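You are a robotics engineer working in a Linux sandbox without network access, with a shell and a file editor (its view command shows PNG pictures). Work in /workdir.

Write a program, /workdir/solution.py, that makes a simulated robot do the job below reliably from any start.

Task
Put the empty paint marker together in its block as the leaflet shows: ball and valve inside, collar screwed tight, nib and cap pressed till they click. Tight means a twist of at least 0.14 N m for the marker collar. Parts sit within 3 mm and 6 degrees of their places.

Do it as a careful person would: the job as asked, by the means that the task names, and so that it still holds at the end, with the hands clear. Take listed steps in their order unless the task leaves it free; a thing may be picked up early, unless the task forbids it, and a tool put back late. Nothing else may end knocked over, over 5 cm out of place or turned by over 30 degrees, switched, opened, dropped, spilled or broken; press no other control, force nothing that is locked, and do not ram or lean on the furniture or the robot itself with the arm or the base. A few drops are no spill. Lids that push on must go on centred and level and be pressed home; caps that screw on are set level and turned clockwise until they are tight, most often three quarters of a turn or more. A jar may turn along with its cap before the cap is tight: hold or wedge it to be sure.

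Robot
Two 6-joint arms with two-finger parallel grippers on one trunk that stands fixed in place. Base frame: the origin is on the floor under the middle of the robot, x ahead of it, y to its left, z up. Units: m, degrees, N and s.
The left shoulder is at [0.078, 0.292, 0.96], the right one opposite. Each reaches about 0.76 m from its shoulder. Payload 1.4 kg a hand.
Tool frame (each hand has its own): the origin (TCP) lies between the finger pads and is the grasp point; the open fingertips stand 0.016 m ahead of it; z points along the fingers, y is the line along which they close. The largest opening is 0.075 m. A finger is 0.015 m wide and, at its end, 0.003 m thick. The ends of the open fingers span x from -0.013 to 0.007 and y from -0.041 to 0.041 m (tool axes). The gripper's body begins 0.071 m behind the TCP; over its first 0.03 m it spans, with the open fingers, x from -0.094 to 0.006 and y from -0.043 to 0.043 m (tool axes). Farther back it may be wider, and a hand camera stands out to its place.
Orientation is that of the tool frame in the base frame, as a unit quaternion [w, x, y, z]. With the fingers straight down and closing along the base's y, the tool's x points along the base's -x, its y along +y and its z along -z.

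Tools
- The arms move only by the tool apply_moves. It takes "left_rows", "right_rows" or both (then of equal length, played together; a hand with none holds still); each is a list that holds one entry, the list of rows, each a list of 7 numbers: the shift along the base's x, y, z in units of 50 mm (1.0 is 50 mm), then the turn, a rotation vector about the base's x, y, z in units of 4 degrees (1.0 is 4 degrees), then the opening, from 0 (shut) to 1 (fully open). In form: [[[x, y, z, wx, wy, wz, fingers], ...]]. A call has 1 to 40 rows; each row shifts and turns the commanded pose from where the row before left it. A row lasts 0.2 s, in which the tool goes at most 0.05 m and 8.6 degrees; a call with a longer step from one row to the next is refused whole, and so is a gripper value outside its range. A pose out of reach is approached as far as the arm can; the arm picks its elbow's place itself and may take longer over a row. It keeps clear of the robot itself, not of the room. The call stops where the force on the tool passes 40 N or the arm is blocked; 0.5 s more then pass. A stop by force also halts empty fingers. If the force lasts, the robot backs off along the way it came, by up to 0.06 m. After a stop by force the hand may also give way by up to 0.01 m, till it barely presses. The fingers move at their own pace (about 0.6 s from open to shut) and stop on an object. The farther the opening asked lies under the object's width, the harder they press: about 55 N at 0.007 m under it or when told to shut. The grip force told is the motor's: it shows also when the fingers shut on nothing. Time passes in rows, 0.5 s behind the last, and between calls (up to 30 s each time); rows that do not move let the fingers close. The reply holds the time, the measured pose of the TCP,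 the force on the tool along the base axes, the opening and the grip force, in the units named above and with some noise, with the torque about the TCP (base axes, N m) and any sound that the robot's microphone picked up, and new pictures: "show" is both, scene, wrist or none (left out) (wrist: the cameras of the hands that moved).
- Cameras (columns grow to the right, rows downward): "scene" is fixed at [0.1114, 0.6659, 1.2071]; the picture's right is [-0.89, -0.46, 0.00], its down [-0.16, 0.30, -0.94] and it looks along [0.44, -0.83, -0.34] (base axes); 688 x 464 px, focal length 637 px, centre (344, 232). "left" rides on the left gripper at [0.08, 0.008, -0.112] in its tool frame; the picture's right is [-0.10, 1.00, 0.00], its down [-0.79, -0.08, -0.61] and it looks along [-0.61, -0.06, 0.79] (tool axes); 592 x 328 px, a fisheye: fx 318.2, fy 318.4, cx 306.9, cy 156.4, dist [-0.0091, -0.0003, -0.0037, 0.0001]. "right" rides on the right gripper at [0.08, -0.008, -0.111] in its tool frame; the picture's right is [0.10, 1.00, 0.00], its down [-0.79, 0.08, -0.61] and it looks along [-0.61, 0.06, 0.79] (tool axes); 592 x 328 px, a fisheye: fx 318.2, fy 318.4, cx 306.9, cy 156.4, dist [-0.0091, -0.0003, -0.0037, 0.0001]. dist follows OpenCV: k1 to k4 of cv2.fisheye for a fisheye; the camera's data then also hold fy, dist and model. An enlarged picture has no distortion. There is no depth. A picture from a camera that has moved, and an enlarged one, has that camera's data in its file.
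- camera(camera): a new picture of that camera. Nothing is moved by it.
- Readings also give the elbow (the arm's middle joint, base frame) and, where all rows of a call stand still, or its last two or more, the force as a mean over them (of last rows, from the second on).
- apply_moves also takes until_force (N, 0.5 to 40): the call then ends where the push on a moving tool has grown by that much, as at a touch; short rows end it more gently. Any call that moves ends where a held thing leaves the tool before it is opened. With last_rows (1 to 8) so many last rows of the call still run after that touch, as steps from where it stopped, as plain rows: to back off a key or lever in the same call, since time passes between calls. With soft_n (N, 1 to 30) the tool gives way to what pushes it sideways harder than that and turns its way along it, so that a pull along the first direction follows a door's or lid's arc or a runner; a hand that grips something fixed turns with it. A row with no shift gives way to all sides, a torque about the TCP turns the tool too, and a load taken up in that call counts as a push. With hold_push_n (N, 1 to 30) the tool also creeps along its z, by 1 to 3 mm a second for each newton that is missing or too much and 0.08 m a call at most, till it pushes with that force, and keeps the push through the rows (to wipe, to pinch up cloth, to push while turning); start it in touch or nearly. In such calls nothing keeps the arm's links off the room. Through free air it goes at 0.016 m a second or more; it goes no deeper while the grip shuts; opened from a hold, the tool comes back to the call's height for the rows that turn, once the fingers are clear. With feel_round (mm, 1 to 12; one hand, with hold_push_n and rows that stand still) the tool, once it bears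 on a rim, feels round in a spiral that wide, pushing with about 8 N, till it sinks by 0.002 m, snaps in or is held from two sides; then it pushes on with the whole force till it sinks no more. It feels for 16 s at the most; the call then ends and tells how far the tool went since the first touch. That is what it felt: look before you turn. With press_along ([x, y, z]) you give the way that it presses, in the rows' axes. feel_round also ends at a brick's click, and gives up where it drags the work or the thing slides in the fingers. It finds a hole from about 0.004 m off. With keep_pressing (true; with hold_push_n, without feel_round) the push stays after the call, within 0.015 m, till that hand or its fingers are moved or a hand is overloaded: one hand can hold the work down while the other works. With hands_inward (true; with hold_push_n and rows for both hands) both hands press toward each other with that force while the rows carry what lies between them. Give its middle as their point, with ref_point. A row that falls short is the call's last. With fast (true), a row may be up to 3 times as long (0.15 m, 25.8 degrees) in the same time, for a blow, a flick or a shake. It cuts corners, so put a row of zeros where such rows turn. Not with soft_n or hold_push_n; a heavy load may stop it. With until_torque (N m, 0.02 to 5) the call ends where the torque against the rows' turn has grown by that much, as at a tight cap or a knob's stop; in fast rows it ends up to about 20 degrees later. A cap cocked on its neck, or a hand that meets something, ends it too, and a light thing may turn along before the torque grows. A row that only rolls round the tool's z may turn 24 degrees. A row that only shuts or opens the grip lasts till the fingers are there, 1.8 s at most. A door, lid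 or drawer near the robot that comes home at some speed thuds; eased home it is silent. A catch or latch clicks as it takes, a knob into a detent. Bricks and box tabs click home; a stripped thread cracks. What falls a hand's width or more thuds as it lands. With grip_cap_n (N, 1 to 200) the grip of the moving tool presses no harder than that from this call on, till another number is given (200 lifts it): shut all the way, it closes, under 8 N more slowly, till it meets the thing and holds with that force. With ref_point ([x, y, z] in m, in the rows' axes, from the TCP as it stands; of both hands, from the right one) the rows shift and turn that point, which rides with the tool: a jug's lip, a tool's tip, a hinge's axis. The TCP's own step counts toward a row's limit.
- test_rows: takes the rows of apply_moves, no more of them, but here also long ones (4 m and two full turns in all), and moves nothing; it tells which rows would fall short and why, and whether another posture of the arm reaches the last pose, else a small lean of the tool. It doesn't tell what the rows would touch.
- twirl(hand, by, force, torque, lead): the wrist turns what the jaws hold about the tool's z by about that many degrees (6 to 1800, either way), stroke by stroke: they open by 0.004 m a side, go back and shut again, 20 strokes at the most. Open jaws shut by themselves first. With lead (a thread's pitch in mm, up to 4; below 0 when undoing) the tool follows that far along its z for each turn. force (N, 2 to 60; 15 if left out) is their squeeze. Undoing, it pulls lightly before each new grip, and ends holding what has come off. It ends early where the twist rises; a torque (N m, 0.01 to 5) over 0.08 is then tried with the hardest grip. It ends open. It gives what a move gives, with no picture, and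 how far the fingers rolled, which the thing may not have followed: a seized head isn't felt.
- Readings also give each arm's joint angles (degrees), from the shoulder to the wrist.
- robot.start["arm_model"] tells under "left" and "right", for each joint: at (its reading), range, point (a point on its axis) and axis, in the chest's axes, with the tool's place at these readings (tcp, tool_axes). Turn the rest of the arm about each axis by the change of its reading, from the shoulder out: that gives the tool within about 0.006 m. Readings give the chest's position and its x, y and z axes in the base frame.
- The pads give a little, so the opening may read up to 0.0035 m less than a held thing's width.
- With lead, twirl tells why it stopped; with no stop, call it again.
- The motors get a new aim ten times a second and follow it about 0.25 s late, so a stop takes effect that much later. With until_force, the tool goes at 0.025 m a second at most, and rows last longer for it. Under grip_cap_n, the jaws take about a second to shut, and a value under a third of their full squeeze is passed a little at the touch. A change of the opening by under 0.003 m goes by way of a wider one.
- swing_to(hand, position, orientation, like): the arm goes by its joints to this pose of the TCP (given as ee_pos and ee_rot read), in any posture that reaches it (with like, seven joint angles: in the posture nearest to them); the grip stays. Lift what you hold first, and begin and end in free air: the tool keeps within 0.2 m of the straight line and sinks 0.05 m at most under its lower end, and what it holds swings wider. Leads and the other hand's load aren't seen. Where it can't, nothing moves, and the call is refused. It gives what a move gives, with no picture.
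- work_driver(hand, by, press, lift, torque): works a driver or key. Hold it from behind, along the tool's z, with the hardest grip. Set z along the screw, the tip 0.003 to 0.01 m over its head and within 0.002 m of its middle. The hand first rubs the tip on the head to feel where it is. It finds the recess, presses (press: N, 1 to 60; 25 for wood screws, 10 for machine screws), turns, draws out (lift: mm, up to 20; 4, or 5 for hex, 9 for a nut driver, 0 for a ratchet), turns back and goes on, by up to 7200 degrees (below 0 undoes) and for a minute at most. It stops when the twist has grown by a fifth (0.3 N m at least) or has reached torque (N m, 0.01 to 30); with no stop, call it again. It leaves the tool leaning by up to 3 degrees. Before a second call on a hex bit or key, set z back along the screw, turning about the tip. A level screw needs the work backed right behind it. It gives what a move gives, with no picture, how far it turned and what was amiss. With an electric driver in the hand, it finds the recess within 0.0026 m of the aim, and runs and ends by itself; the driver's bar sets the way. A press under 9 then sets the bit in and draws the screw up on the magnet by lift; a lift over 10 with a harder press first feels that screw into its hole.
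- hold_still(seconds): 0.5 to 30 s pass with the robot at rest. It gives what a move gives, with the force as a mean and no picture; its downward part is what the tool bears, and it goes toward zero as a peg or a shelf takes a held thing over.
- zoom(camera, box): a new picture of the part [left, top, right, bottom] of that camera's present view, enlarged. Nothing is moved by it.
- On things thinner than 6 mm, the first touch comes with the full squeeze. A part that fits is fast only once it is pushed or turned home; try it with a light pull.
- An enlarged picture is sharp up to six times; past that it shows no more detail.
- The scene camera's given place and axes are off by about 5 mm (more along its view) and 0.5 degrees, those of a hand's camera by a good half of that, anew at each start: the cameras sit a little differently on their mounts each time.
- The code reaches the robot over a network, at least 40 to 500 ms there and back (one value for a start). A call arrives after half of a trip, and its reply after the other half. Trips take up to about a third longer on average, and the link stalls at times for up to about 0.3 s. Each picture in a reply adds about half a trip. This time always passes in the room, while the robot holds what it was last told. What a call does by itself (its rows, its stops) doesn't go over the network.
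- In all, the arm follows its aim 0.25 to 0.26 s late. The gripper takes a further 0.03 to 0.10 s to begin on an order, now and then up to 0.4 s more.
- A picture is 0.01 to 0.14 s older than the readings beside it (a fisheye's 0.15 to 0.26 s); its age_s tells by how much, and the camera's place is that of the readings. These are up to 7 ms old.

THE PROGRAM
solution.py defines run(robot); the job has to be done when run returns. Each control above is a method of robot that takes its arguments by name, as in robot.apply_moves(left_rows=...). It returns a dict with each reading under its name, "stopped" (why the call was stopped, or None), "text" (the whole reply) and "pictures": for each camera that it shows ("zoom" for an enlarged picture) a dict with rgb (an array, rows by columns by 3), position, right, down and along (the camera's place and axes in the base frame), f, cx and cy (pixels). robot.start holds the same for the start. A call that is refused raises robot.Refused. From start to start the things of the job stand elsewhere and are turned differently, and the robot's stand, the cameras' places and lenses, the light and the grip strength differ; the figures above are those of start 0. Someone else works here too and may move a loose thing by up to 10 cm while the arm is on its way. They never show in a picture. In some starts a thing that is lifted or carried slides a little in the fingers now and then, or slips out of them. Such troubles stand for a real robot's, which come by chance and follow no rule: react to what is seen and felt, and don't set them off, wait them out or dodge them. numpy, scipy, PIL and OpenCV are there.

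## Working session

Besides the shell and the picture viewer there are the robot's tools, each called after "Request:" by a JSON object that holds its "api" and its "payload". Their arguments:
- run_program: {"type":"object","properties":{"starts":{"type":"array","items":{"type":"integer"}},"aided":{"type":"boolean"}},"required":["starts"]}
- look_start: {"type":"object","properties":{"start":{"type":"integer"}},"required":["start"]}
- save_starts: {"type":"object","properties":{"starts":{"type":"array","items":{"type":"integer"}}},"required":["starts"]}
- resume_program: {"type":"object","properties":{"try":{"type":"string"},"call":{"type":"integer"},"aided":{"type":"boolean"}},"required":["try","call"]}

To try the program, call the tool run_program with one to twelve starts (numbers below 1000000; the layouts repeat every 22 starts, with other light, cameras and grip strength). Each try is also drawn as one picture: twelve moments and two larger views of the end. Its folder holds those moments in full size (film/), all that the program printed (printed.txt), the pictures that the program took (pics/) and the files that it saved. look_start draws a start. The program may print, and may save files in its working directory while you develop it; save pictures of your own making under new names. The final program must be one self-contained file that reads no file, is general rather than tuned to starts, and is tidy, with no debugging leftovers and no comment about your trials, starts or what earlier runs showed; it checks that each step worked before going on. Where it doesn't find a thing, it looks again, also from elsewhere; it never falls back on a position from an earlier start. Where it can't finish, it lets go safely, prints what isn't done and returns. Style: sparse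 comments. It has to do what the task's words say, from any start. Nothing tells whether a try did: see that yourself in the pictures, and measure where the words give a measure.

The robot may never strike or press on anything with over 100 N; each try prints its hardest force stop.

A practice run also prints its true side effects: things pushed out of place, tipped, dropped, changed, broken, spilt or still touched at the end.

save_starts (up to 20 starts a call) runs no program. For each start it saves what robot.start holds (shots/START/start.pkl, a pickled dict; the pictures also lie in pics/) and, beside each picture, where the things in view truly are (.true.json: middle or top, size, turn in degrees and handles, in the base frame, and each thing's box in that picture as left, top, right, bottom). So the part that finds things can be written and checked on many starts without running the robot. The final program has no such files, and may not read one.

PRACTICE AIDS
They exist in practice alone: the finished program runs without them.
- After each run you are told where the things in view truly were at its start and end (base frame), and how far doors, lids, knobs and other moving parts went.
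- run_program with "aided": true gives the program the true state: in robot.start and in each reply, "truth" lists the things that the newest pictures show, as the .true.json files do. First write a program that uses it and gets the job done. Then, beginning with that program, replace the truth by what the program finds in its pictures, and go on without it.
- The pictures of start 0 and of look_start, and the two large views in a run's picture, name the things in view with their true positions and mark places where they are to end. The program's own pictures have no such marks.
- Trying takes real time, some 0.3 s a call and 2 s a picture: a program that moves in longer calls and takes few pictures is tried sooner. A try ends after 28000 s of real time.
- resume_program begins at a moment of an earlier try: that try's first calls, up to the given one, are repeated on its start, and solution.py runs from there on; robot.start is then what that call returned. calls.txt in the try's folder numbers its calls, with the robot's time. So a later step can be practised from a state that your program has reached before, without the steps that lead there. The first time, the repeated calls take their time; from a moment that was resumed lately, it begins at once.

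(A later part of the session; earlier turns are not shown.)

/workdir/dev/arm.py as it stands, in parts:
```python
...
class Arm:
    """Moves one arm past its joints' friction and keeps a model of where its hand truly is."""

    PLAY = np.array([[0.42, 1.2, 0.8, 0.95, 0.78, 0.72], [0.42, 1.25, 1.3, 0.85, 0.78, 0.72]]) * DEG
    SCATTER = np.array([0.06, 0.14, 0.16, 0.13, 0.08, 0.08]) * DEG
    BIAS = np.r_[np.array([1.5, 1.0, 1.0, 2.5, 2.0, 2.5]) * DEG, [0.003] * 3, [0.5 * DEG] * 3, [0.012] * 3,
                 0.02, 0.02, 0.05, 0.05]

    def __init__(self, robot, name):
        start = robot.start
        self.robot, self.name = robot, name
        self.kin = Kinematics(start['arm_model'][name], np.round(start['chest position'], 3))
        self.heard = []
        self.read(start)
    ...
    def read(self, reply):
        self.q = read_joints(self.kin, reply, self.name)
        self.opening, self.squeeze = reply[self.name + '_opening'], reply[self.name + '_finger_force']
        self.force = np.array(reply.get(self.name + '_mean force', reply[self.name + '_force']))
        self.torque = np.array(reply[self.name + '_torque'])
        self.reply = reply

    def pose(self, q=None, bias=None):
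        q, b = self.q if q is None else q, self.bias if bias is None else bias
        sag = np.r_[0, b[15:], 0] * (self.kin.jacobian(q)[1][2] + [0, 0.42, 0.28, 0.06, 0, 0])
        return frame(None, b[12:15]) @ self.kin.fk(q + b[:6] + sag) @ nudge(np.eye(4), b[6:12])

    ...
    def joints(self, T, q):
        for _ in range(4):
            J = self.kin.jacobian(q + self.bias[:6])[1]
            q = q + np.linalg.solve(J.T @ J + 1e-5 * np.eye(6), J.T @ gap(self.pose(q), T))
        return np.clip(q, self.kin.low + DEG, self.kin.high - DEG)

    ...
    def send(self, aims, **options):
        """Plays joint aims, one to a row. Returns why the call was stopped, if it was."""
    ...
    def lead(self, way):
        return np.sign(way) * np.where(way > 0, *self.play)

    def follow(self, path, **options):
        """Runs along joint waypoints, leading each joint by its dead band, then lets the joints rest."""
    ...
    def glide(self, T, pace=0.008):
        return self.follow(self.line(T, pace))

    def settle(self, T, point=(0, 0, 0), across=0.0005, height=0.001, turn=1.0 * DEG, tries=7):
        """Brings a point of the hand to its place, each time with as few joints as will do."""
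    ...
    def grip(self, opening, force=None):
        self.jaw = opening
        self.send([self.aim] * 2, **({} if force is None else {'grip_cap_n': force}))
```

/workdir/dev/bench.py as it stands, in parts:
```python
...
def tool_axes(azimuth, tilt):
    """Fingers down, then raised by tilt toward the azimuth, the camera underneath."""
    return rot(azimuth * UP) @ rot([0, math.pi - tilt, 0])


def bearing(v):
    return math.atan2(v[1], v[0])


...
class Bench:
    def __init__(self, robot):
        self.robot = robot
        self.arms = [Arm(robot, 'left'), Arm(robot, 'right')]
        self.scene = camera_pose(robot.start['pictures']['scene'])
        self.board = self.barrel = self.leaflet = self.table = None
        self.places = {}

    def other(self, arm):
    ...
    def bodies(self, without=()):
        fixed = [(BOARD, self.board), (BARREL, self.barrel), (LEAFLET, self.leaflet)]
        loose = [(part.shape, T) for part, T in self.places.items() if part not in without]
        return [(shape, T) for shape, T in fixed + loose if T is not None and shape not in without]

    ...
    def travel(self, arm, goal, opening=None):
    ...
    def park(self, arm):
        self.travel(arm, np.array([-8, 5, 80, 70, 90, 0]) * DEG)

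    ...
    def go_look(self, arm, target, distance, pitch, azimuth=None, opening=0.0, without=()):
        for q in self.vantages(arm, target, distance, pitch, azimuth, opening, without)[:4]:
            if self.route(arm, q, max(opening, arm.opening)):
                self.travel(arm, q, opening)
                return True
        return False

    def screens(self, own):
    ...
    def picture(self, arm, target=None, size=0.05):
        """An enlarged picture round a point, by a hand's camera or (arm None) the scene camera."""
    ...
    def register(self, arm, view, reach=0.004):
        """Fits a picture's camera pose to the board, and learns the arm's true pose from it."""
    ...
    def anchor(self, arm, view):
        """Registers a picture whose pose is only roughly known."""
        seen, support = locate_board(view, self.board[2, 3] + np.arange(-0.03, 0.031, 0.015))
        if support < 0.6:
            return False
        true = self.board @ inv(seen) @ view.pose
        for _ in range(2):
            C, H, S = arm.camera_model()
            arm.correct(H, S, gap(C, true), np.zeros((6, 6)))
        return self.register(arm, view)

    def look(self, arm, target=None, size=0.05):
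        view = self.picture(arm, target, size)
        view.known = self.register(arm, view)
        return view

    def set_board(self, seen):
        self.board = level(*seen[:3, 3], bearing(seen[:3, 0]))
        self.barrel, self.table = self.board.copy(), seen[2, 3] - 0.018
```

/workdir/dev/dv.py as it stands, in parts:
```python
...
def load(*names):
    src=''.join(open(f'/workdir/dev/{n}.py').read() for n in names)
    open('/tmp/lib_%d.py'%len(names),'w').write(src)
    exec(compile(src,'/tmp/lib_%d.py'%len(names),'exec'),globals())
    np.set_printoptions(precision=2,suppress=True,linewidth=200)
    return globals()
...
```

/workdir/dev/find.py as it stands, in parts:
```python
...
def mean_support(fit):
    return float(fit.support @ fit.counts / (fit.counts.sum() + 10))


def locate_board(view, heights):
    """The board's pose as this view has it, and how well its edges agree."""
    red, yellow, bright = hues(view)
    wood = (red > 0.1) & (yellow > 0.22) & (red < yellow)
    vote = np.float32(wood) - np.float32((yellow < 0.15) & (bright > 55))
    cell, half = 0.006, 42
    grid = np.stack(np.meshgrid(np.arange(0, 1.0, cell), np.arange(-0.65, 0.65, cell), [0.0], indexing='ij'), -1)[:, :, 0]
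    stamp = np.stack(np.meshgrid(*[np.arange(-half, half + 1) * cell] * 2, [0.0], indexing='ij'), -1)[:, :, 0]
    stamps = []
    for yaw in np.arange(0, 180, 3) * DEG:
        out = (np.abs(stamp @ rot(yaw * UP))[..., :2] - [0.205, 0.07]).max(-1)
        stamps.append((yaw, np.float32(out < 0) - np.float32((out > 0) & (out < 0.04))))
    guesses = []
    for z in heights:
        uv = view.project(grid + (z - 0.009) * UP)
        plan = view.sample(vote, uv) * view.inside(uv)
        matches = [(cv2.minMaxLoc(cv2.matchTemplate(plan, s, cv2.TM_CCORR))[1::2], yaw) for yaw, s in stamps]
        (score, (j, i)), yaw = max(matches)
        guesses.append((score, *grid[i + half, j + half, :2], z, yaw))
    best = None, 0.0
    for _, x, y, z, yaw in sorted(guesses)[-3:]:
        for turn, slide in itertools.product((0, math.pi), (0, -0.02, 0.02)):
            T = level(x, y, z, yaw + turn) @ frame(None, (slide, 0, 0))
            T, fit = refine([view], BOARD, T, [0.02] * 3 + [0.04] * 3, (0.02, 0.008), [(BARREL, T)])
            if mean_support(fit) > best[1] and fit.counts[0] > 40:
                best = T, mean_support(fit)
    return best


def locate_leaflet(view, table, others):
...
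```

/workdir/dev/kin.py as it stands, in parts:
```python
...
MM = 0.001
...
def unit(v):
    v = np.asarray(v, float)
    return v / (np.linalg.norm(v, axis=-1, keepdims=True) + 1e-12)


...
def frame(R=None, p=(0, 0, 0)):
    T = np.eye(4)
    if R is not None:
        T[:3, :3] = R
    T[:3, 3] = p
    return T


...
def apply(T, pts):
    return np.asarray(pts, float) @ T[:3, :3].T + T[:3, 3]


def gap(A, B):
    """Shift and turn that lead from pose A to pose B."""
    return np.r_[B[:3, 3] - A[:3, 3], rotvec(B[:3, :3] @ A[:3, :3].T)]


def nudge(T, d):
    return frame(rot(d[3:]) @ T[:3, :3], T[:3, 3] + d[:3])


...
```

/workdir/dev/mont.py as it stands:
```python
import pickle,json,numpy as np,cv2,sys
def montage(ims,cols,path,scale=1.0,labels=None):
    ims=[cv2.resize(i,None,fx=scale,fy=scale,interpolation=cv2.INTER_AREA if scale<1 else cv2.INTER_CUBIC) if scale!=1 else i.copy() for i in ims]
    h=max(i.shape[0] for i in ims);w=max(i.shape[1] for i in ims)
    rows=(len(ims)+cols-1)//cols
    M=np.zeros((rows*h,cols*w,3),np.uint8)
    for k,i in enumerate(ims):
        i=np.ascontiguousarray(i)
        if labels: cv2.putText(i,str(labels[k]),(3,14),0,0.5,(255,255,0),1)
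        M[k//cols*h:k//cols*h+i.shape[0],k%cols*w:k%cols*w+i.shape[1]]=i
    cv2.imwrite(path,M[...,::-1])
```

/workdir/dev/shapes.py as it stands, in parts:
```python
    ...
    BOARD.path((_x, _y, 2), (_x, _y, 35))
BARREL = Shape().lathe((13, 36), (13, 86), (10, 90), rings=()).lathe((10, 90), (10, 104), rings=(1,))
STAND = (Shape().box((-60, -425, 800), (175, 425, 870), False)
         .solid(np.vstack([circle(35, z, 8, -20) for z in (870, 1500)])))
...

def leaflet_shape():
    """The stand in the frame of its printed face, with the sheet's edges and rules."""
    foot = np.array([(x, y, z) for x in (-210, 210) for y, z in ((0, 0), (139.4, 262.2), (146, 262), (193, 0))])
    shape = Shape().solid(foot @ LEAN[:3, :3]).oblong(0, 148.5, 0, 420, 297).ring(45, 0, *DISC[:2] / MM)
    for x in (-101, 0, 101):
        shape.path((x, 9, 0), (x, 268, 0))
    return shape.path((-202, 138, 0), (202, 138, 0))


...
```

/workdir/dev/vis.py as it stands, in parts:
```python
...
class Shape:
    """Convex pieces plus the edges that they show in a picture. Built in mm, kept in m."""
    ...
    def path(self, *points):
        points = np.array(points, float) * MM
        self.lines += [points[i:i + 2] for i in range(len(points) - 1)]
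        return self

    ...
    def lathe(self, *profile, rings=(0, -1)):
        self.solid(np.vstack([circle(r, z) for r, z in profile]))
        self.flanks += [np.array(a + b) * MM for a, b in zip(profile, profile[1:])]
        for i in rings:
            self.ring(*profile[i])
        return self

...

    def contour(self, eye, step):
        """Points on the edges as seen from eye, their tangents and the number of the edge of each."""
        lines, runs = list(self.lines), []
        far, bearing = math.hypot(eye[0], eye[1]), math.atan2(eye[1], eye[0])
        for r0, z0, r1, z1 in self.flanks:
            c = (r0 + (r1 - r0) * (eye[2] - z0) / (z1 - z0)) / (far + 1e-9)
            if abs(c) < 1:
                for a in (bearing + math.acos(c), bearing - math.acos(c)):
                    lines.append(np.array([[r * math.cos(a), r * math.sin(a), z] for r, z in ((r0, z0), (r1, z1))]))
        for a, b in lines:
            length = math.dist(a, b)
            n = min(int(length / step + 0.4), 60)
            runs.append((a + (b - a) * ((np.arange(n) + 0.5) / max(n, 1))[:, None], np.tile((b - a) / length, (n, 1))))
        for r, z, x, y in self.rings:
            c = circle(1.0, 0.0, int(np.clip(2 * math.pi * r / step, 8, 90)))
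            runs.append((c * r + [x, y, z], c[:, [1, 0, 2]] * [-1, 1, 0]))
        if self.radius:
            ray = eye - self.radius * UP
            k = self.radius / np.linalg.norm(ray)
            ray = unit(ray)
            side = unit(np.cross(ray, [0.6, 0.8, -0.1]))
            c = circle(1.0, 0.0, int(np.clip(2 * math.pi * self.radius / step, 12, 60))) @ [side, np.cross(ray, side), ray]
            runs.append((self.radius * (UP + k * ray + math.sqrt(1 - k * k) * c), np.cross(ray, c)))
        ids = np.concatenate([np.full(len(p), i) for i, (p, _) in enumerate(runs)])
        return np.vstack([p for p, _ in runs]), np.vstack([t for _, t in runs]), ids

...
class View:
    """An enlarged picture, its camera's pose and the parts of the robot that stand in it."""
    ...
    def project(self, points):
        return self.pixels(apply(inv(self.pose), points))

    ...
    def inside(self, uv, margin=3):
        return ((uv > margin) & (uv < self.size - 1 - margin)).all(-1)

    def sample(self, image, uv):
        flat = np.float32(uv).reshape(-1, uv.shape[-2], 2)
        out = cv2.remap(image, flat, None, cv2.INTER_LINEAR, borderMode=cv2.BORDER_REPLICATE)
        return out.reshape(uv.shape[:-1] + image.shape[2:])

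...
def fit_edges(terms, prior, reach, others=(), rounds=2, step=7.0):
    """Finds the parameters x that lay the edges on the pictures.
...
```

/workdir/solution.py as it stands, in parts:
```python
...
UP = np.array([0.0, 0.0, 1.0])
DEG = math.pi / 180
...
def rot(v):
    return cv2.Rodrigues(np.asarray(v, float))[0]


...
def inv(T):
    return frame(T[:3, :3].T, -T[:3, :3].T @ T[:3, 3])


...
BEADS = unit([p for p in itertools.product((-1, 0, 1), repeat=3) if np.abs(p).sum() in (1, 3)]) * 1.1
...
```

View /workdir/dev/m1.png

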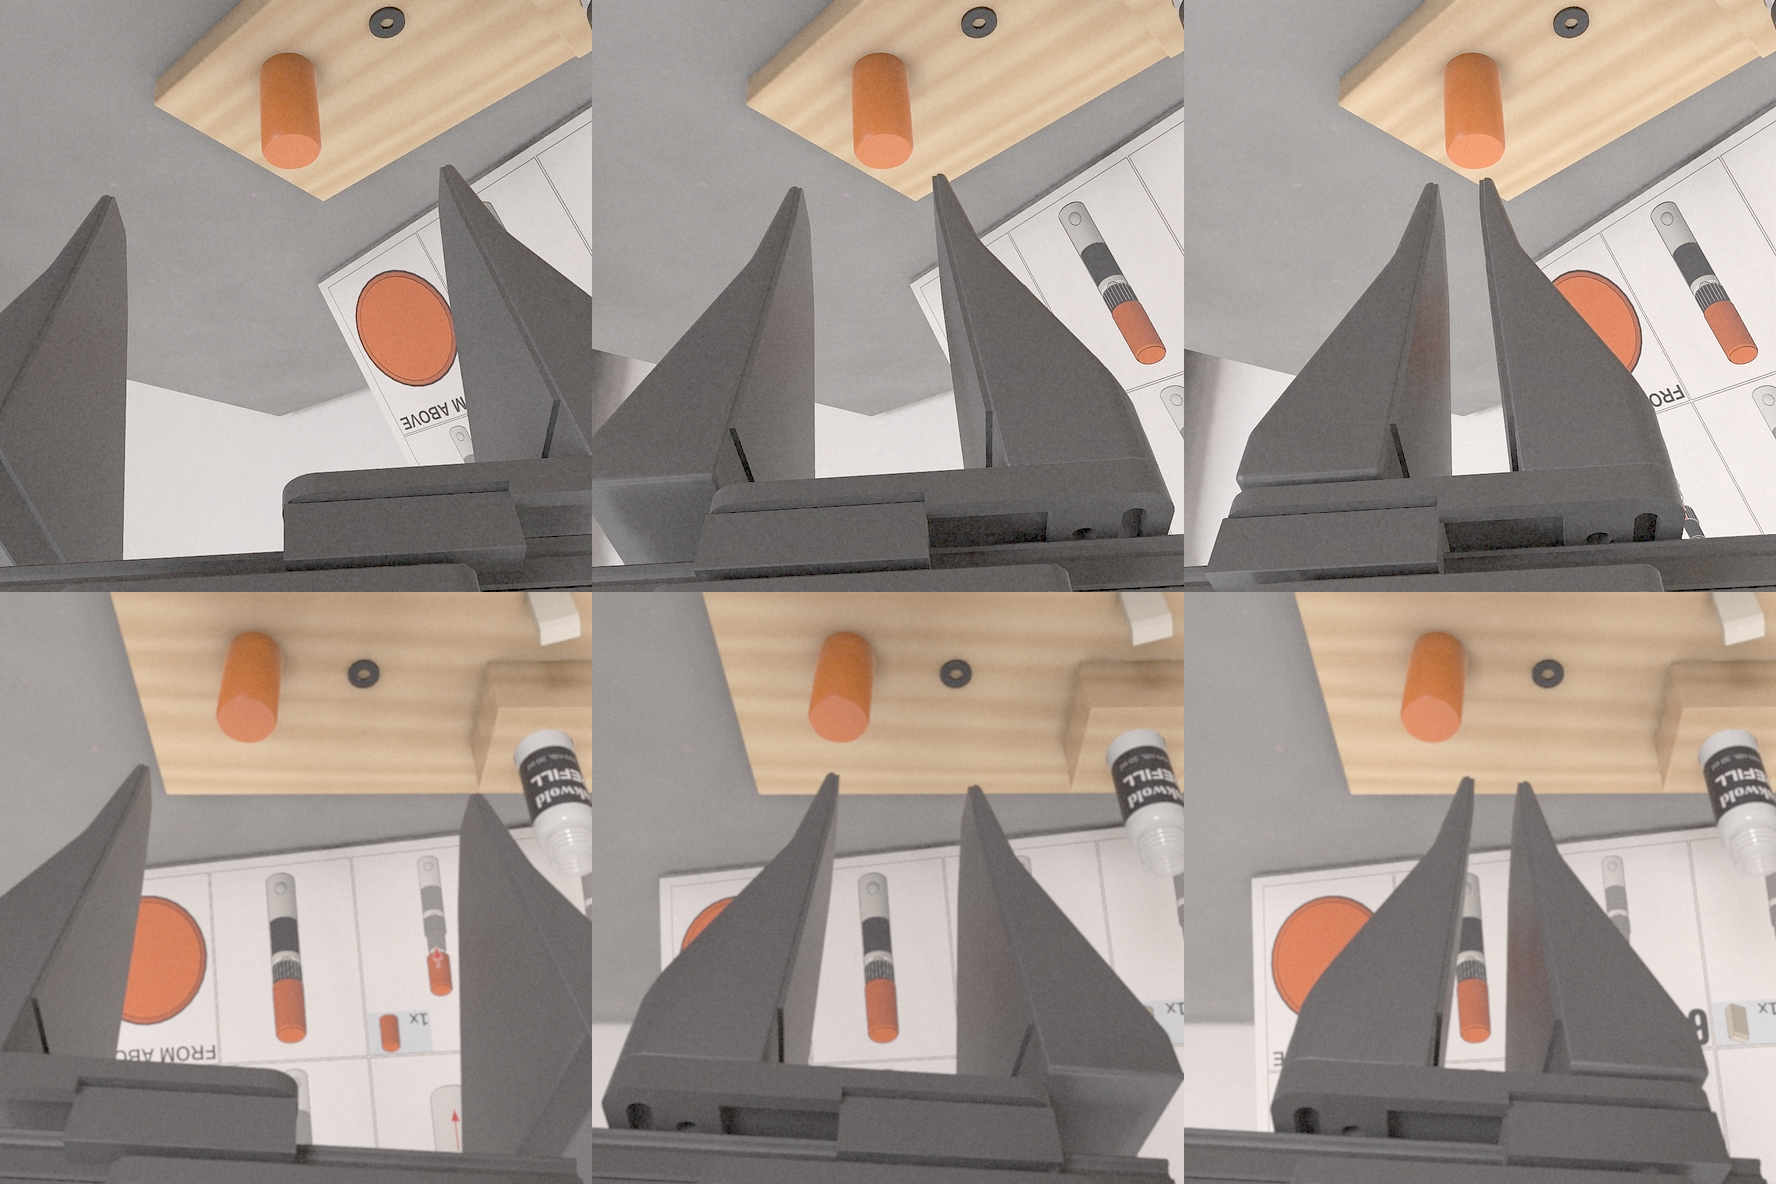

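```bash
cd /workdir && cat > dev/b4.py <<'EOF'
import sys;sys.path.insert(0,'dev')
import dv;globals().update(dv.load('kin','vis','shapes'))
from scipy.optimize import least_squares
L0=np.array([[(6,2.0,14),(6,5.8,-7)],[(6,6.8,-12),(6,20.,-43)],[(-9,0,12),(-45,.5,-26)],[(4,0,16),(-4,0,16)],[(6,.6,15.6),(6,1.4,15.6)]],float)*MM
V=[];keys=[];HE=[]
for st in (0,9,12,17):
    L=pickle.load(open(f'runs/008_start{st}/log.pkl','rb'))
    for h,hand in enumerate(('left','right')):
        keys.append((st,hand)); HE.append(L['bias'][h][6:12])
        for d in L['views']:
            if d['tag']=='fingers '+hand: V.append((len(keys)-1,View(d,d['mount'][h]),round(d['o'][h]/.005)*.005))
K=len(keys)
def lines(x): return L0+x[:30].reshape(5,2,3)
def M(x,k): return nudge(np.eye(4),x[30+6*k:36+6*k])
def pts(x,k,o,e,side,t):
    L=lines(x)[e];P=L[0]+(L[1]-L[0])*t[:,None];P[:,1]=side*(P[:,1]+o/2);return apply(M(x,k),P)
x=np.zeros(30+6*K)
sig=np.r_[np.array([[(.3,2,.01)]*2,[(1,2,.01)]*2,[(3,2,.01)]*2,[(.01,1,.01)]*2,[(.01,.01,.5)]*2]).ravel()*MM,np.tile([.004]*3+[.005]*3,K)]
for reach in (22,12,6,3):
    C=[]
    for k,v,o in V:
        for e in range(5):
            if e in(2,3) and o<.02 or e==4 and reach>6: continue
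            for side in(-1,1):
                t=np.linspace(0,1,[12,12,12,4,2][e]);uv=v.project(pts(x,k,o,e,side,t));n=np.tile(unit(uv[-1]-uv[0])[::-1]*[1,-1],(len(t),1))
                cen=v.project(apply(M(x,k),np.array([-3,side*(o/2+.002)*1000,-3])*MM));n*=np.sign((uv.mean(0)-cen)@n[0])
                s_=np.arange(-reach,reach+.1,.25);pr=v.sample(v.soft,uv[:,None]+n[:,None]*s_[:,None]).mean(-1);g=pr[:,4:]-pr[:,:-4];b=np.argmax(g/(np.roll(pr,8,1)[:,:-4]+10)**(2*(reach>3)),1)
                m=v.inside(uv,10)
                C.append((k,v,o,e,side,t[m],n[m],(uv+n*s_[2:-2][b][:,None])[m]))
    r=least_squares(lambda x:np.concatenate([((v.project(pts(x,k,o,e,side,t))-m)*n).sum(1) for k,v,o,e,side,t,n,m in C]+[x/sig*.3]*4),x,loss='cauchy',f_scale=max(.5,reach/6),x_scale=sig,max_nfev=12);x=r.x
    print(reach,np.median(abs(r.fun)))
print(lines(x).reshape(5,6)*1000)
for k,key in enumerate(keys): print(key,x[30+6*k:36+6*k]*1000,'handeye',-HE[k]*1000)
import collections
R=collections.defaultdict(list)
for k,v,o,e,side,t,n,m in C: R[e,side,o]+=list(((v.project(pts(x,k,o,e,side,t))-m)*n).sum(1))
for e in range(5): print(e,np.array([[np.median(R[e,s,o] or [0]) for o in sorted({o for _,_,o in V})] for s in(-1,1)]).ravel())
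EOF
python dev/b4.py
```

```text
22 0.3553709239065873
12 0.30035674728086326
6 0.255454103996011
3 0.22627660052218745
[[  5.96   2.94  14.     5.82   6.76  -7.  ]
 [  6.2    7.45 -12.     6.04  20.5  -43.  ]
 [ -8.97  -0.41  12.   -42.71   1.52 -26.  ]
 [  4.     0.    16.    -4.    -0.01  16.  ]
 [  6.     0.6   14.86   6.     1.4   15.59]]
(0, 'left') [-0.17 -2.92  5.27  2.53 -0.35 -1.31] handeye [-0.78  0.15  5.63  0.01  5.65 -2.3 ]
(0, 'right') [-2.6   2.02  6.31 -4.85  2.24 -2.79] handeye [-4.38  2.68  8.5  -4.91  3.77 -1.56]
(9, 'left') [ 2.26 -0.99  2.29  0.41 -5.01  0.13] handeye [ 0.97  0.61  3.68 -8.58 -7.04 -1.29]
(9, 'right') [ 3.68 -0.38  0.16 -2.88  6.19 -2.13] handeye [-19.59  21.55 -37.75  38.64  -8.14  -6.62]
(12, 'left') [-5.58  0.56  2.58 -1.87 -2.08  0.5 ] handeye [-5.82  0.53  4.65 -4.18 -5.11 -1.16]
(12, 'right') [ 1.75 -0.32  0.52  2.49  6.29 -0.97] handeye [ 1.15 -1.47  0.94 11.17  0.72  2.56]
(17, 'left') [-2.36 -1.05  1.62 -4.14 -2.51  0.46] handeye [-4.51 -0.26  1.44 -9.72 -0.42 -0.74]
(17, 'right') [-4.03  1.49 -3.28 -6.52 -1.11  0.11] handeye [-4.13  0.92 -3.28 -9.39 -2.72 -1.55]
0 [ 0.15 -0.04  0.04  0.   -0.02 -0.08  0.06  0.05]
1 [ 0.01 -0.01  0.01 -0.02  0.05 -0.    0.08 -0.05]
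2 [ 0.   -0.02 -0.03 -0.02  0.   -0.01  0.02  0.09]
3 [ 0.    0.25 -0.07  0.03  0.    0.06 -0.13 -0.03]
4 [-0.02  0.    0.1   0.08 -0.02 -0.07  0.06 -0.05]
```

```bash
cd /workdir && python - <<'EOF'
import re
s=open('dev/shapes.py').read()
s=s.replace("""BARREL = Shape().lathe((13, 36), (13, 86), (10, 90), rings=()).lathe((10, 90), (10, 104), rings=(1,))
""","""BARREL = (Shape().lathe((13, 36), (13, 46), (13, 81.9), (13, 89), rings=(1, 2))
          .lathe((9.6, 89), (9.6, 104), rings=(1,)))
""")
s=s.replace("""def leaflet_shape():""","""def finger_edges(opening):
    \"\"\"The fingers' outline as the hand's own camera sees it, at an opening in mm.\"\"\"
    shape = Shape()
    edges = (((6, 2.94, 14), (5.8, 6.76, -7)), ((6.2, 7.45, -12), (6, 20.5, -43)), ((-9, -0.4, 12), (-42.7, 1.5, -26)),
             ((4, 0, 16), (-4, 0, 16)))
    for side, edge in itertools.product((-1, 1), edges[:4 if opening > 20 else 2]):
        shape.path(*[(x, side * (opening / 2 + y), z) for x, y, z in edge])
    return shape


def leaflet_shape():""")
open('dev/shapes.py','w').write(s)
EOF
cat > dev/b5.py <<'EOF'
import sys;sys.path.insert(0,'dev')
import dv;globals().update(dv.load('kin','vis','shapes','find'))
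for st in (0,9,12,17):
    L=pickle.load(open(f'runs/008_start{st}/log.pkl','rb'))
    for h,hand in enumerate(('left','right')):
      for off in ([0,0,0],[.004,.004,.003],[-.004,.004,-.004]):
        sh=[(View(d,d['mount'][h]),finger_edges(round(d['o'][h]/.005)*5)) for d in L['views'] if d['tag']=='fingers '+hand and abs(d['o'][h]-.055)>.005]
        T=frame(None,off)
        for reach in (0.012,0.004,0.001):
            fit=fit_edges([(v,s,functools.partial(nudge,T)) for v,s in sh],[.005]*3+[.002]*3,reach)
            T=nudge(T,fit.x)
        print(st,hand,gap(np.eye(4),T)*1000,fit.support)
EOF
python dev/b5.py
```

```text
0 left [-0.18 -2.9   5.1   2.39 -2.16 -1.21] [0.94 0.95 0.93]
0 left [-0.18 -2.9   5.1   2.39 -2.18 -1.22] [0.94 0.95 0.93]
0 left [ -0.08   0.24 -12.08   3.94  -3.01  -3.  ] [0.5  0.28 0.33]
0 right [-2.59  2.01  6.25 -4.85  0.76 -3.07] [0.95 0.94 0.96]
0 right [-2.59  2.01  6.25 -4.85  0.75 -3.07] [0.95 0.94 0.96]
0 right [-2.59  2.01  6.25 -4.85  0.76 -3.07] [0.95 0.94 0.96]
9 left [ 2.26 -0.98  2.29  0.44 -5.44  0.12] [0.95 0.95 0.97]
9 left [ 2.26 -0.98  2.29  0.44 -5.44  0.12] [0.95 0.95 0.97]
9 left [ 2.26 -0.98  2.3   0.47 -5.25  0.15] [0.95 0.95 0.97]
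9 right [ 3.67 -0.38 -0.15 -2.38  3.34 -1.72] [0.93 0.91 0.8 ]
9 right [ 3.67 -0.38 -0.15 -2.38  3.33 -1.72] [0.93 0.91 0.79]
9 right [-7.64  4.71 13.88  2.41 -0.54 -6.24] [0.3  0.4  0.17]
12 left [-5.56  0.58  2.55 -1.86 -2.89  1.15] [0.94 0.92 0.97]
12 left [-5.56  0.58  2.55 -1.86 -2.9   1.16] [0.94 0.92 0.97]
12 left [-5.56  0.58  2.55 -1.86 -2.89  1.15] [0.94 0.92 0.97]
12 right [ 1.75 -0.33  0.15  2.27  3.85 -1.17] [0.89 0.92 0.77]
12 right [ 1.75 -0.33  0.15  2.27  3.83 -1.16] [0.89 0.92 0.77]
12 right [ 1.75 -0.33  0.15  2.27  3.83 -1.16] [0.89 0.92 0.77]
17 left [-2.38 -1.05  1.68 -4.06 -2.91  1.  ] [0.94 0.95 0.98]
17 left [-2.38 -1.05  1.68 -4.06 -2.89  1.  ] [0.94 0.95 0.98]
17 left [-2.38 -1.05  1.68 -4.06 -2.91  1.  ] [0.94 0.95 0.98]
17 right [-4.03  1.46 -3.55 -6.81 -3.26 -0.42] [0.91 0.92 0.85]
17 right [-4.03  1.46 -3.55 -6.81 -3.29 -0.42] [0.91 0.92 0.85]
17 right [-4.03  1.46 -3.55 -6.81 -3.3  -0.43] [0.91 0.92 0.85]
```

```bash
cd /workdir && python - <<'EOF'
s=open('dev/find.py').read()
s=s.replace('def locate_board(view, heights):','def locate_board(view, heights, expected=None):')
s=s.replace("""(0, -0.02, 0.02)):
""","""(0, -0.02, 0.02)):
            if expected is not None and math.cos(yaw + turn - expected) < 0.9:
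                continue
""")
open('dev/find.py','w').write(s)
s=open('dev/bench.py').read()
s=s.replace("np.arange(-0.03, 0.031, 0.015))","np.arange(-0.03, 0.031, 0.015), bearing(self.board[:3, 0]))")
s=s.replace("""        for _ in range(2):
            C, H, S""","""        arm.doubt = np.diag(arm.BIAS ** 2)
        for _ in range(2):
            C, H, S""")
s=s.replace("""        self.places = {}
""","""        self.scene_doubt = np.eye(6) * 1e-4
        self.places = {}
""")
s+='''
    def find_fingers(self, arm):
        """Finds where the camera sits on the hand, from the fingers at three openings."""
        shots = []
        for opening in (75, 30, 10):
            arm.grip(opening * MM)
            view = self.picture(arm, apply(arm.pose(), (-0.01, 0, 0)), 0.06)
            view.pose, view.screens = arm.mount, []
            shots.append((view, finger_edges(opening)))
        for start in [np.zeros(3), *BEADS * 0.006]:
            T = frame(None, start)
            for reach in (0.012, 0.004, 0.001):
                fit = fit_edges([(*shot, functools.partial(nudge, T)) for shot in shots], [0.005] * 3 + [0.002] * 3, reach)
                T = nudge(T, fit.x)
            if mean_support(fit) > 0.68:
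                arm.mount = inv(T) @ arm.mount
                return True
        return False
'''
open('dev/bench.py','w').write(s)
s=open('dev/arm.py').read()
s=s.replace("[0.003] * 3, [0.5 * DEG] * 3","[0.0012] * 3, [0.3 * DEG] * 3")
open('dev/arm.py','w').write(s)
s=open('dev/vis.py').read()
s=s.replace("""    def contour(self""","""    @functools.cached_property
    def points(self):
        return np.vstack(self.pieces)

    def contour(self""")
open('dev/vis.py','w').write(s)
EOF
cat > dev/dbg.py <<'EOF'

import pickle,time
np.set_printoptions(precision=2,suppress=True,linewidth=200)
LOG=open('log.txt','w')
def say(*a): print(*a,file=LOG,flush=True)
def trace(kind,*a):
    if kind=='sent' and (a[1]['stopped'] or 'sound' in a[1]['text']): say(a[1]['text'])
    if kind=='registered': say('reg',a[0] and a[0].name,a[2].support,a[2].counts,a[2].x*1000)
    if kind=='settled': say('settled',a[1],a[2]*1000)
def setup(robot):
    b=Bench(robot)
    v=View(robot.start['pictures']['scene'],b.scene,b.screens(None))
    seen,sup=locate_board(v,np.arange(0.68,0.85,0.02)); b.set_board(seen)
    b.scene=v.pose=b.board@inv(seen)@b.scene; b.register(None,v)
    b.leaflet,s2=locate_leaflet(v,b.table,b.bodies()); say('board',sup,'leaflet',s2)
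    c=b.board[:3,3]
    for a in b.arms: b.park(a)
    for a in b.arms:
        b.go_look(a,c,0.42,35*DEG); say('fingers',b.find_fingers(a)); v=b.picture(a); say('anchor',b.anchor(a,v))
        for x in (-.13,.13):
            b.go_look(a,apply(b.board,[x,-.02,0]),0.34,30*DEG); v=b.picture(a); b.register(a,v,0.012) or b.anchor(a,v)
        b.park(a)
    return b
EOF
cat > dev/e4.py <<'EOF'
def run(robot):
    b=setup(robot); c=b.board[:3,3]
    a=min(b.arms,key=lambda a:math.dist(a.kin.point[0],c))
    az=bearing(c-a.kin.point[0]); R=tool_axes(az,30*DEG)
    T=frame(R,c+0.097*UP-R@[0,0,.008])
    b.travel(a,a.joints(frame(None,0.04*UP)@T,a.reach(T)),0.04); b.look(a)
    q0=a.q.copy()
    for frac in (0.4,0.7,1.0):
      for sg in (1,-1):
        a.follow([q0+np.array([1,-1,1,-1,1,-1])*0.5*DEG]); a.follow([q0]); q=a.q.copy(); say('frac',frac*sg,'err',(q-q0)/DEG)
        for n in (2,8,16):
            a.send([q+frac*a.lead(sg*np.ones(6))]*n); say('  ',n,(a.q-q)/DEG,a.force,a.torque)
    say(a.reply['text']); say(a.play/DEG)
    # staircase
    for sg in (1,-1):
      a.follow([q0]); q=a.q.copy()
      for k in range(8,36,2):
        a.send([q+sg*k*0.06*DEG]); say('stair',sg*k*.06,(a.q-q)/DEG)
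    a.follow([q0])
    a.glide(T,0.004); a.settle(T); b.look(a); a.settle(T); b.look(a,c+0.08*UP,0.05)
    a.grip(0.0,40); say('gripped',a.opening,a.squeeze); b.picture(a,c+0.08*UP,0.05)
    P0=a.pose(); q=a.q
    for k in range(1,9):
        W=frame(rot(-k*1.5*DEG*UP),c)@frame(None,-c)@P0
        a.send([a.joints(W,q)]*2); say('twist',k*1.5,gap(P0,a.pose())*[1000,1000,1000,57,57,57],a.force,a.torque)
    b.picture(a,c+0.08*UP,0.05)
    a.send([a.q]*2); P0=a.pose(); q=a.q
    for d in ([0,0,-1],R[:,1],np.cross(R[:,1],UP)):
      for k in (4,8,12,16,24,32,0):
        a.send([a.joints(frame(None,np.array(d)*k*MM)@P0,q)]*3); say('push',d,k,gap(P0,a.pose())*[1000,1000,1000,57,57,57],a.force,a.torque)
        if k==32: b.picture(None,c+0.08*UP,0.07)
    a.grip(0.05); a.glide(frame(None,0.05*UP)@a.pose())
EOF
cat dev/{kin,vis,shapes,find,arm,bench,dbg,e4}.py > solution.py
```

```text
(no output)
```

Request:
{"api": "run_program", "payload": {"starts": [0], "aided": true}}

```text
start 0: the program ran to its end; ended at 207 s after 142 calls; force stops 0; side effects: none; picture: runs/009_start0/film.png
truly, at the start (base frame, m): mixing ball middle [0.538, 0.167, 0.763], turned -108.0 degrees; marker valve middle [0.582, 0.169, 0.775], turned 52.0 degrees; marker collar middle [0.481, 0.163, 0.762], turned 114.0 degrees; felt nib middle [0.498, 0.032, 0.775], turned -74.0 degrees; jumbo marker cap middle [0.53, -0.098, 0.782], turned -72.0 degrees; empty marker barrel middle [0.56, 0.04, 0.81], turned -90.0 degrees; marker filling board middle [0.56, 0.04, 0.767], turned -90.0 degrees
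truly, at the end (base frame, m): mixing ball middle [0.549, 0.162, 0.763], turned -108.0 degrees; marker valve middle [0.595, 0.163, 0.775], turned 53.0 degrees; marker collar middle [0.481, 0.163, 0.762], turned 114.0 degrees; felt nib middle [0.512, 0.026, 0.775], turned -74.0 degrees; jumbo marker cap middle [0.544, -0.104, 0.782], turned -72.0 degrees; empty marker barrel middle [0.573, 0.035, 0.81], turned -105.0 degrees; marker filling board middle [0.574, 0.034, 0.767], turned -90.0 degrees; paint marker leaflet middle [0.784, -0.032, 0.873], turned -80.0 degrees
```

```bash
cd /workdir && cat runs/009_start0/log.txt
```

```text
reg None [0.92] [168.] [0.05 0.18 0.75 0.35 0.68 0.01]
board 0.866839816576269 leaflet 0.7772415410646808
fingers True
reg left [0.94] [214.] [-0.02 -0.02  0.01  0.03 -0.03  0.03]
anchor True
reg left [0.9] [247.] [-1.28 -0.69  1.67 -7.84  0.35 -1.19]
reg left [0.92] [129.] [-1.1   0.21 -2.38  5.16  4.2  -0.45]
fingers True
reg right [0.86] [239.] [ 0.03 -0.02 -0.01  0.06  0.08  0.04]
anchor True
reg right [0.83] [214.] [-1.24 -1.26 -0.98 -2.88  1.17  1.24]
reg right [0.85] [239.] [-0.35  3.11  0.71 -0.09 -1.34  4.54]
reg left [0.78] [104.] [-0.1  -0.08  0.6  -1.88 -3.6  -0.43]
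frac 0.4 err [-0.08 -0.05  0.09 -0.17  0.12 -0.18]
   2 [ 0.18 -0.04  0.61 -0.04  0.09 -0.02] [ 2.4 -1.5  1.8] [-0.05  0.02 -0.01]
   8 [ 0.18 -0.02  0.63 -0.02  0.08 -0.02] [ 2.55 -1.25  0.93] [-0.02  0.03 -0.02]
   16 [ 0.18 -0.03  0.72 -0.01  0.08 -0.01] [ 2.45 -1.25  1.09] [ 0.    0.02 -0.02]
frac -0.4 err [ 0.04 -0.96  1.12 -0.79  0.02 -0.11]
   2 [-0.12 -0.04 -0.03 -0.   -0.04 -0.06] [-1.6  1.7 -1.2] [-0.01  0.02  0.01]
   8 [-0.14 -0.07 -0.04 -0.02 -0.1  -0.07] [-1.49  0.81 -0.69] [0. 0. 0.]
   16 [-0.14 -0.05 -0.14 -0.01 -0.1  -0.07] [-1.51  0.7  -0.87] [0.03 0.01 0.04]
frac 0.7 err [ 0.07  0.36  0.4  -0.07  0.12 -0.12]
   2 [0.24 0.06 0.39 0.06 0.08 0.04] [0.3 0.5 1.3] [-0.01 -0.06 -0.04]
   8 [0.25 0.07 0.41 0.06 0.08 0.04] [ 0.65 -0.11  0.87] [-0.02  0.01 -0.04]
   16 [0.25 0.13 0.4  0.08 0.07 0.05] [ 0.44 -0.08  0.66] [ 0.    0.   -0.04]
frac -0.7 err [-0.02  0.32 -0.08  0.82 -0.09 -0.1 ]
   2 [-0.12 -0.1  -0.21 -0.   -0.02 -0.21] [-0.1 -0.3 -1.1] [0.01 0.   0.07]
   8 [-0.13 -0.1  -0.3   0.   -0.02 -0.22] [-0.69  0.08 -1.39] [0.05 0.   0.03]
   16 [-0.17 -0.16 -0.34 -0.01 -0.08 -0.2 ] [-0.71 -0.06 -1.37] [ 0.04 -0.01  0.07]
frac 1.0 err [ 0.01 -0.22  0.98 -0.2  -0.08 -0.02]
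   2 [0.37 0.05 0.04 0.04 0.4  0.21] [-0.1  1.7  0. ] [-0.04 -0.07 -0.06]
   8 [0.42 0.04 0.13 0.01 0.49 0.23] [-0.42  0.8   0.63] [-0.02  0.02 -0.07]
   16 [0.42 0.11 0.1  0.1  0.48 0.2 ] [-0.66  0.7   0.77] [-0.02 -0.05 -0.03]
frac -1.0 err [-0.09 -0.22  0.3  -0.27  0.    0.08]
   2 [-0.19 -0.17 -1.01 -0.03 -0.18 -0.06] [ 1.1 -2.   0. ] [0.01 0.01 0.  ]
   8 [-0.18 -0.9  -1.02 -0.32 -0.22 -0.06] [ 4.54 -2.48  0.53] [0.05 0.01 0.03]
   16 [-0.19 -0.99 -0.9  -0.4  -0.21 -0.07] [ 4.35 -2.41  0.4 ] [0.04 0.07 0.06]
clock: 116.6
left_ee_pos: [0.5636, 0.037, 0.924]
left_ee_rot: [0.277, 0.217, 0.933, -0.082]
left_force: [4.2, -2.8, -0.1]
left_mean force: [4.35, -2.41, 0.4]
left_torque: [0.04, 0.07, 0.06]
left_opening: 0.04
left_finger_force: 0.0
left_joint angles: [27.1, 49.3, 0.0, 50.8, 46.3, 88.7, 1.3]
left_elbow: [0.2559, 0.2, 1.1321]
right_ee_pos: [0.4003, -0.3473, 1.0676]
right_ee_rot: [0.218, 0.068, 0.973, -0.015]
right_force: [0.2, -0.6, -0.5]
right_mean force: [0.27, -0.14, 0.15]
right_torque: [-0.02, 0.0, 0.03]
right_opening: 0.0
right_finger_force: 39.4
right_joint angles: [-7.9, 4.7, 0.0, 80.5, 69.5, 90.0, 0.1]
right_elbow: [0.1011, -0.3058, 1.2231]
left joints allow a turn about the tool's z of: [120.0, -120.0]
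chest position: [-0.0, -0.0001, 0.96]
chest axes: [[1.0, 0.0, 0.0], [0.0, 1.0, 0.0], [0.0, 0.0, 1.0]]
[[0.56 1.77 0.04 1.22 0.89 0.71]
 [0.4  1.86 1.92 0.53 0.68 0.52]]
stair 0.48 [ 0.12 -0.02  1.    0.01  0.    0.01]
stair 0.6 [ 0.12 -0.    1.25  0.05 -0.01  0.17]
stair 0.72 [0.34 0.03 1.28 0.15 0.08 0.3 ]
stair 0.84 [0.34 0.01 1.26 0.44 0.07 0.48]
stair 0.96 [0.55 0.02 1.31 0.39 0.19 0.49]
stair 1.08 [0.66 0.06 1.3  0.51 0.38 0.69]
stair 1.2 [0.84 0.06 1.27 0.58 0.47 0.81]
stair 1.3199999999999998 [1.01 0.09 1.28 0.57 0.88 0.9 ]
stair 1.44 [1.04 0.1  1.29 0.58 0.88 0.87]
stair 1.56 [1.13 0.45 1.29 1.24 0.9  1.19]
stair 1.68 [1.17 0.59 1.29 1.58 0.97 1.29]
stair 1.7999999999999998 [1.47 0.61 1.29 1.57 1.16 1.29]
stair 1.92 [1.49 0.61 1.39 1.58 1.16 1.36]
stair 2.04 [1.53 0.6  1.76 1.55 1.19 1.59]
stair -0.48 [-0.13  0.03  0.38  0.01 -0.   -0.11]
stair -0.6 [-0.2  -0.02  0.4   0.01 -0.02 -0.23]
stair -0.72 [-0.4  -0.02  0.26 -0.04 -0.32 -0.3 ]
stair -0.84 [-0.51 -0.   -0.31 -0.01 -0.51 -0.4 ]
stair -0.96 [-0.53 -0.03 -0.33 -0.13 -0.51 -0.58]
stair -1.08 [-0.62 -0.03 -0.34 -0.64 -0.52 -0.61]
stair -1.2 [-0.84 -0.05 -0.32 -1.1  -0.61 -0.68]
stair -1.3199999999999998 [-1.01 -0.04 -1.02 -1.12 -0.81 -0.9 ]
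stair -1.44 [-1.07 -0.08 -1.05 -1.13 -1.04 -1.  ]
stair -1.56 [-1.27 -0.1  -1.06 -1.12 -1.22 -1.18]
stair -1.68 [-1.37 -0.05 -1.14 -1.11 -1.23 -1.5 ]
stair -1.7999999999999998 [-1.4  -0.11 -1.1  -1.19 -1.18 -1.49]
stair -1.92 [-1.86 -0.14 -1.13 -1.21 -1.71 -1.71]
stair -2.04 [-1.89 -0.14 -1.13 -1.42 -1.8  -1.79]
settled 7 [-0.16  0.65 -0.35 -1.12 12.68  3.27]
reg left [0.82] [172.] [-0.   -0.73  0.78 -0.16 -0.68 -1.18]
settled 3 [-0.14  0.23  0.39 -6.15 13.79 -5.  ]
reg left [0.79] [164.] [-0.18  0.24 -0.07  0.64  3.36  2.  ]
gripped 0.0245 32.0
twist 1.5 [ 0.26  0.49  0.01  0.15 -0.12 -0.75] [ 1.8 -1.2  0.1] [0.03 0.01 0.06]
twist 3.0 [ 0.29  0.47 -0.06  0.36 -0.24 -2.18] [ 0.7 -0.3 -0.2] [0.09 0.02 0.01]
twist 4.5 [ 0.21  0.13 -0.14  0.36 -0.29 -3.86] [0.3 0.2 0. ] [ 0.03 -0.02  0.04]
twist 6.0 [ 0.36 -0.05 -0.17  0.52 -0.42 -5.43] [-3.9  1.8  0. ] [ 0.02 -0.05  0.01]
twist 7.5 [ 0.56  0.24  0.08  0.31 -0.44 -6.82] [ 1.8 -0.5  0.6] [0.04 0.   0.07]
twist 9.0 [ 0.49  0.1  -0.12  0.45 -0.51 -8.27] [-2.5  0.7  0.1] [ 0.07 -0.06  0.07]
twist 10.5 [ 0.09  0.43 -0.2   0.3  -0.4  -9.87] [-2.8  1.1  0.6] [-0.03 -0.03  0.03]
twist 12.0 [  0.31   0.4   -0.02   0.35  -0.59 -11.41] [-2.6  1.5 -0.3] [-0.03 -0.03  0.05]
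push [0, 0, -1] 4 [-0.3  -0.29 -0.19  0.07 -0.02 -0.01] [ 1.29 -0.71  0.92] [ 0.02  0.05 -0.02]
push [0, 0, -1] 8 [ 0.18 -0.73 -0.48 -0.01 -0.13 -0.03] [ 1.54 -1.16  1.85] [ 0.    0.08 -0.04]
push [0, 0, -1] 12 [ 1.03 -0.77 -0.7  -0.11 -0.32  0.03] [ 2.33 -0.93  5.19] [ 0.    0.11 -0.01]
push [0, 0, -1] 16 [ 1.32 -0.95 -0.97 -0.27 -0.52 -0.03] [ 1.71 -1.03  7.12] [0.03 0.09 0.04]
push [0, 0, -1] 24 [ 1.69 -1.12 -1.32 -0.49 -0.97 -0.01] [ 0.82 -0.12  8.69] [ 0.03  0.14 -0.02]
push [0, 0, -1] 32 [ 1.64 -2.29 -1.74 -0.63 -1.22 -0.12] [-0.42  0.28 10.96] [ 0.09  0.15 -0.02]
push [0, 0, -1] 0 [-1.03 -1.29 -0.19 -0.33 -0.59 -0.13] [-3.63  2.01  1.02] [-0.06 -0.05  0.02]
push [0.48 0.88 0.  ] 4 [-0.41  1.23  1.52 -0.16 -0.38  0.03] [-5.15  2.56 -0.88] [-0.02 -0.05  0.02]
push [0.48 0.88 0.  ] 8 [ 1.01  2.97  3.48 -0.23 -0.37  0.2 ] [-5.72  2.48 -0.78] [ 0.01 -0.03  0.03]
push [0.48 0.88 0.  ] 12 [ 1.62  4.04  4.61 -0.6  -0.15  0.04] [-5.97  2.13 -1.16] [-0.01 -0.02  0.07]
push [0.48 0.88 0.  ] 16 [ 1.99  5.07  4.75 -1.03  0.05 -0.26] [-5.5   1.24 -0.37] [-0.04  0.03  0.04]
push [0.48 0.88 0.  ] 24 [ 3.11  7.91  4.69 -1.41  0.4  -0.71] [-6.74  0.62 -0.63] [ 0.04 -0.06  0.08]
push [0.48 0.88 0.  ] 32 [ 3.51  8.95  5.09 -2.4   1.11 -1.4 ] [-7.32  0.23 -0.7 ] [-0.1   0.03  0.05]
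push [0.48 0.88 0.  ] 0 [-0.13  1.63  5.15 -0.5   0.31 -0.63] [-3.11  1.51 -0.03] [-0.01  0.01 -0.03]
push [ 0.88 -0.48  0.  ] 4 [ 0.52  0.88  5.18 -0.51  0.34 -0.44] [-6.29  3.15 -0.86] [-0.03 -0.01 -0.04]
push [ 0.88 -0.48  0.  ] 8 [ 1.71 -0.05  5.51 -0.29  0.69 -0.34] [-7.39  3.54 -0.52] [-0.04 -0.04  0.  ]
push [ 0.88 -0.48  0.  ] 12 [ 2.23 -0.82  5.26  0.06  1.37 -0.28] [-8.28  4.17 -0.24] [ 0.02 -0.06 -0.05]
push [ 0.88 -0.48  0.  ] 16 [ 2.89 -1.55  5.46  0.29  1.99 -0.21] [-8.7   4.41  0.43] [ 0.02 -0.05  0.01]
push [ 0.88 -0.48  0.  ] 24 [ 8.67 -5.54 10.06  0.31  2.24 -0.05] [-9.42  4.82  1.53] [ 0.06 -0.04  0.01]
push [ 0.88 -0.48  0.  ] 32 [ 18.21 -10.16   9.78   0.11   1.72  -0.03] [-8.56  4.75  1.13] [0.05 0.03 0.  ]
push [ 0.88 -0.48  0.  ] 0 [10.2  -5.89  4.96 -1.46 -1.69 -0.08] [ 5.42 -2.58  2.86] [-0.02  0.07  0.  ]
```

```bash
cd /workdir
cat > dev/e5.py <<'EOF'
def run(robot):
    b=Bench(robot)
    for a in b.arms: a.follow(list(np.linspace(a.q,np.array([-8, 5, 80, 70, 90, 0]) * DEG,20)))
    for a,q0 in zip(b.arms,(np.array([-20,40,50,50,90,0])*DEG,np.array([-20,20,95,40,100,30])*DEG)):
        a.follow(list(np.linspace(a.q,q0,20)))
        w=np.array([1,1,-1,1,1,1])
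        for sg in (1,-1):
          for back,n in ((4,1),(4,5)):
            E=[]
            for k in (0,0,0,0,.1,.2,.3,.4):
                aim=q0+k*DEG
                a.send([aim-sg*w*back*DEG]*3+list(np.linspace(aim-sg*w*back*DEG,aim,n+1)[1:])+[aim]*2); E.append((a.q-aim)/DEG)
            E=np.array(E); say(sg,back,n,'mean',E.mean(0),'same',E[:4].std(0),'all',E.std(0))
          q=a.q; a.send([aim]*15); say('creep',(a.q-q)/DEG)
        for sg in (1,-1):
          for k in np.arange(.6,2.3,.15):
            q=a.q; mid=q+(a.PLAY[0]-a.PLAY[1])/2
            a.send([mid+sg*w*k*a.PLAY.mean(0),mid,mid]); say('pulse %.2f'%(sg*k),(a.q-q)/DEG*sg*w)
EOF
cat dev/{kin,vis,shapes,find,arm,bench,dbg,e5}.py > solution.py
```

```text
(no output)
```

Request:
{"api": "run_program", "payload": {"starts": [0], "aided": true}}

```text
start 0: the program ran to its end; ended at 237 s after 120 calls; force stops 0; side effects: none; picture: runs/010_start0/film.png
truly, at the start (base frame, m): mixing ball middle [0.538, 0.167, 0.763], turned -108.0 degrees; marker valve middle [0.582, 0.169, 0.775], turned 52.0 degrees; marker collar middle [0.481, 0.163, 0.762], turned 114.0 degrees; felt nib middle [0.498, 0.032, 0.775], turned -74.0 degrees; jumbo marker cap middle [0.53, -0.098, 0.782], turned -72.0 degrees; empty marker barrel middle [0.56, 0.04, 0.81], turned -90.0 degrees; marker filling board middle [0.56, 0.04, 0.767], turned -90.0 degrees
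truly, at the end (base frame, m): mixing ball middle [0.538, 0.167, 0.763], turned -108.0 degrees; marker valve middle [0.582, 0.169, 0.775], turned 52.0 degrees; marker collar middle [0.481, 0.163, 0.762], turned 114.0 degrees; felt nib middle [0.498, 0.032, 0.775], turned -74.0 degrees; jumbo marker cap middle [0.53, -0.098, 0.782], turned -72.0 degrees
```

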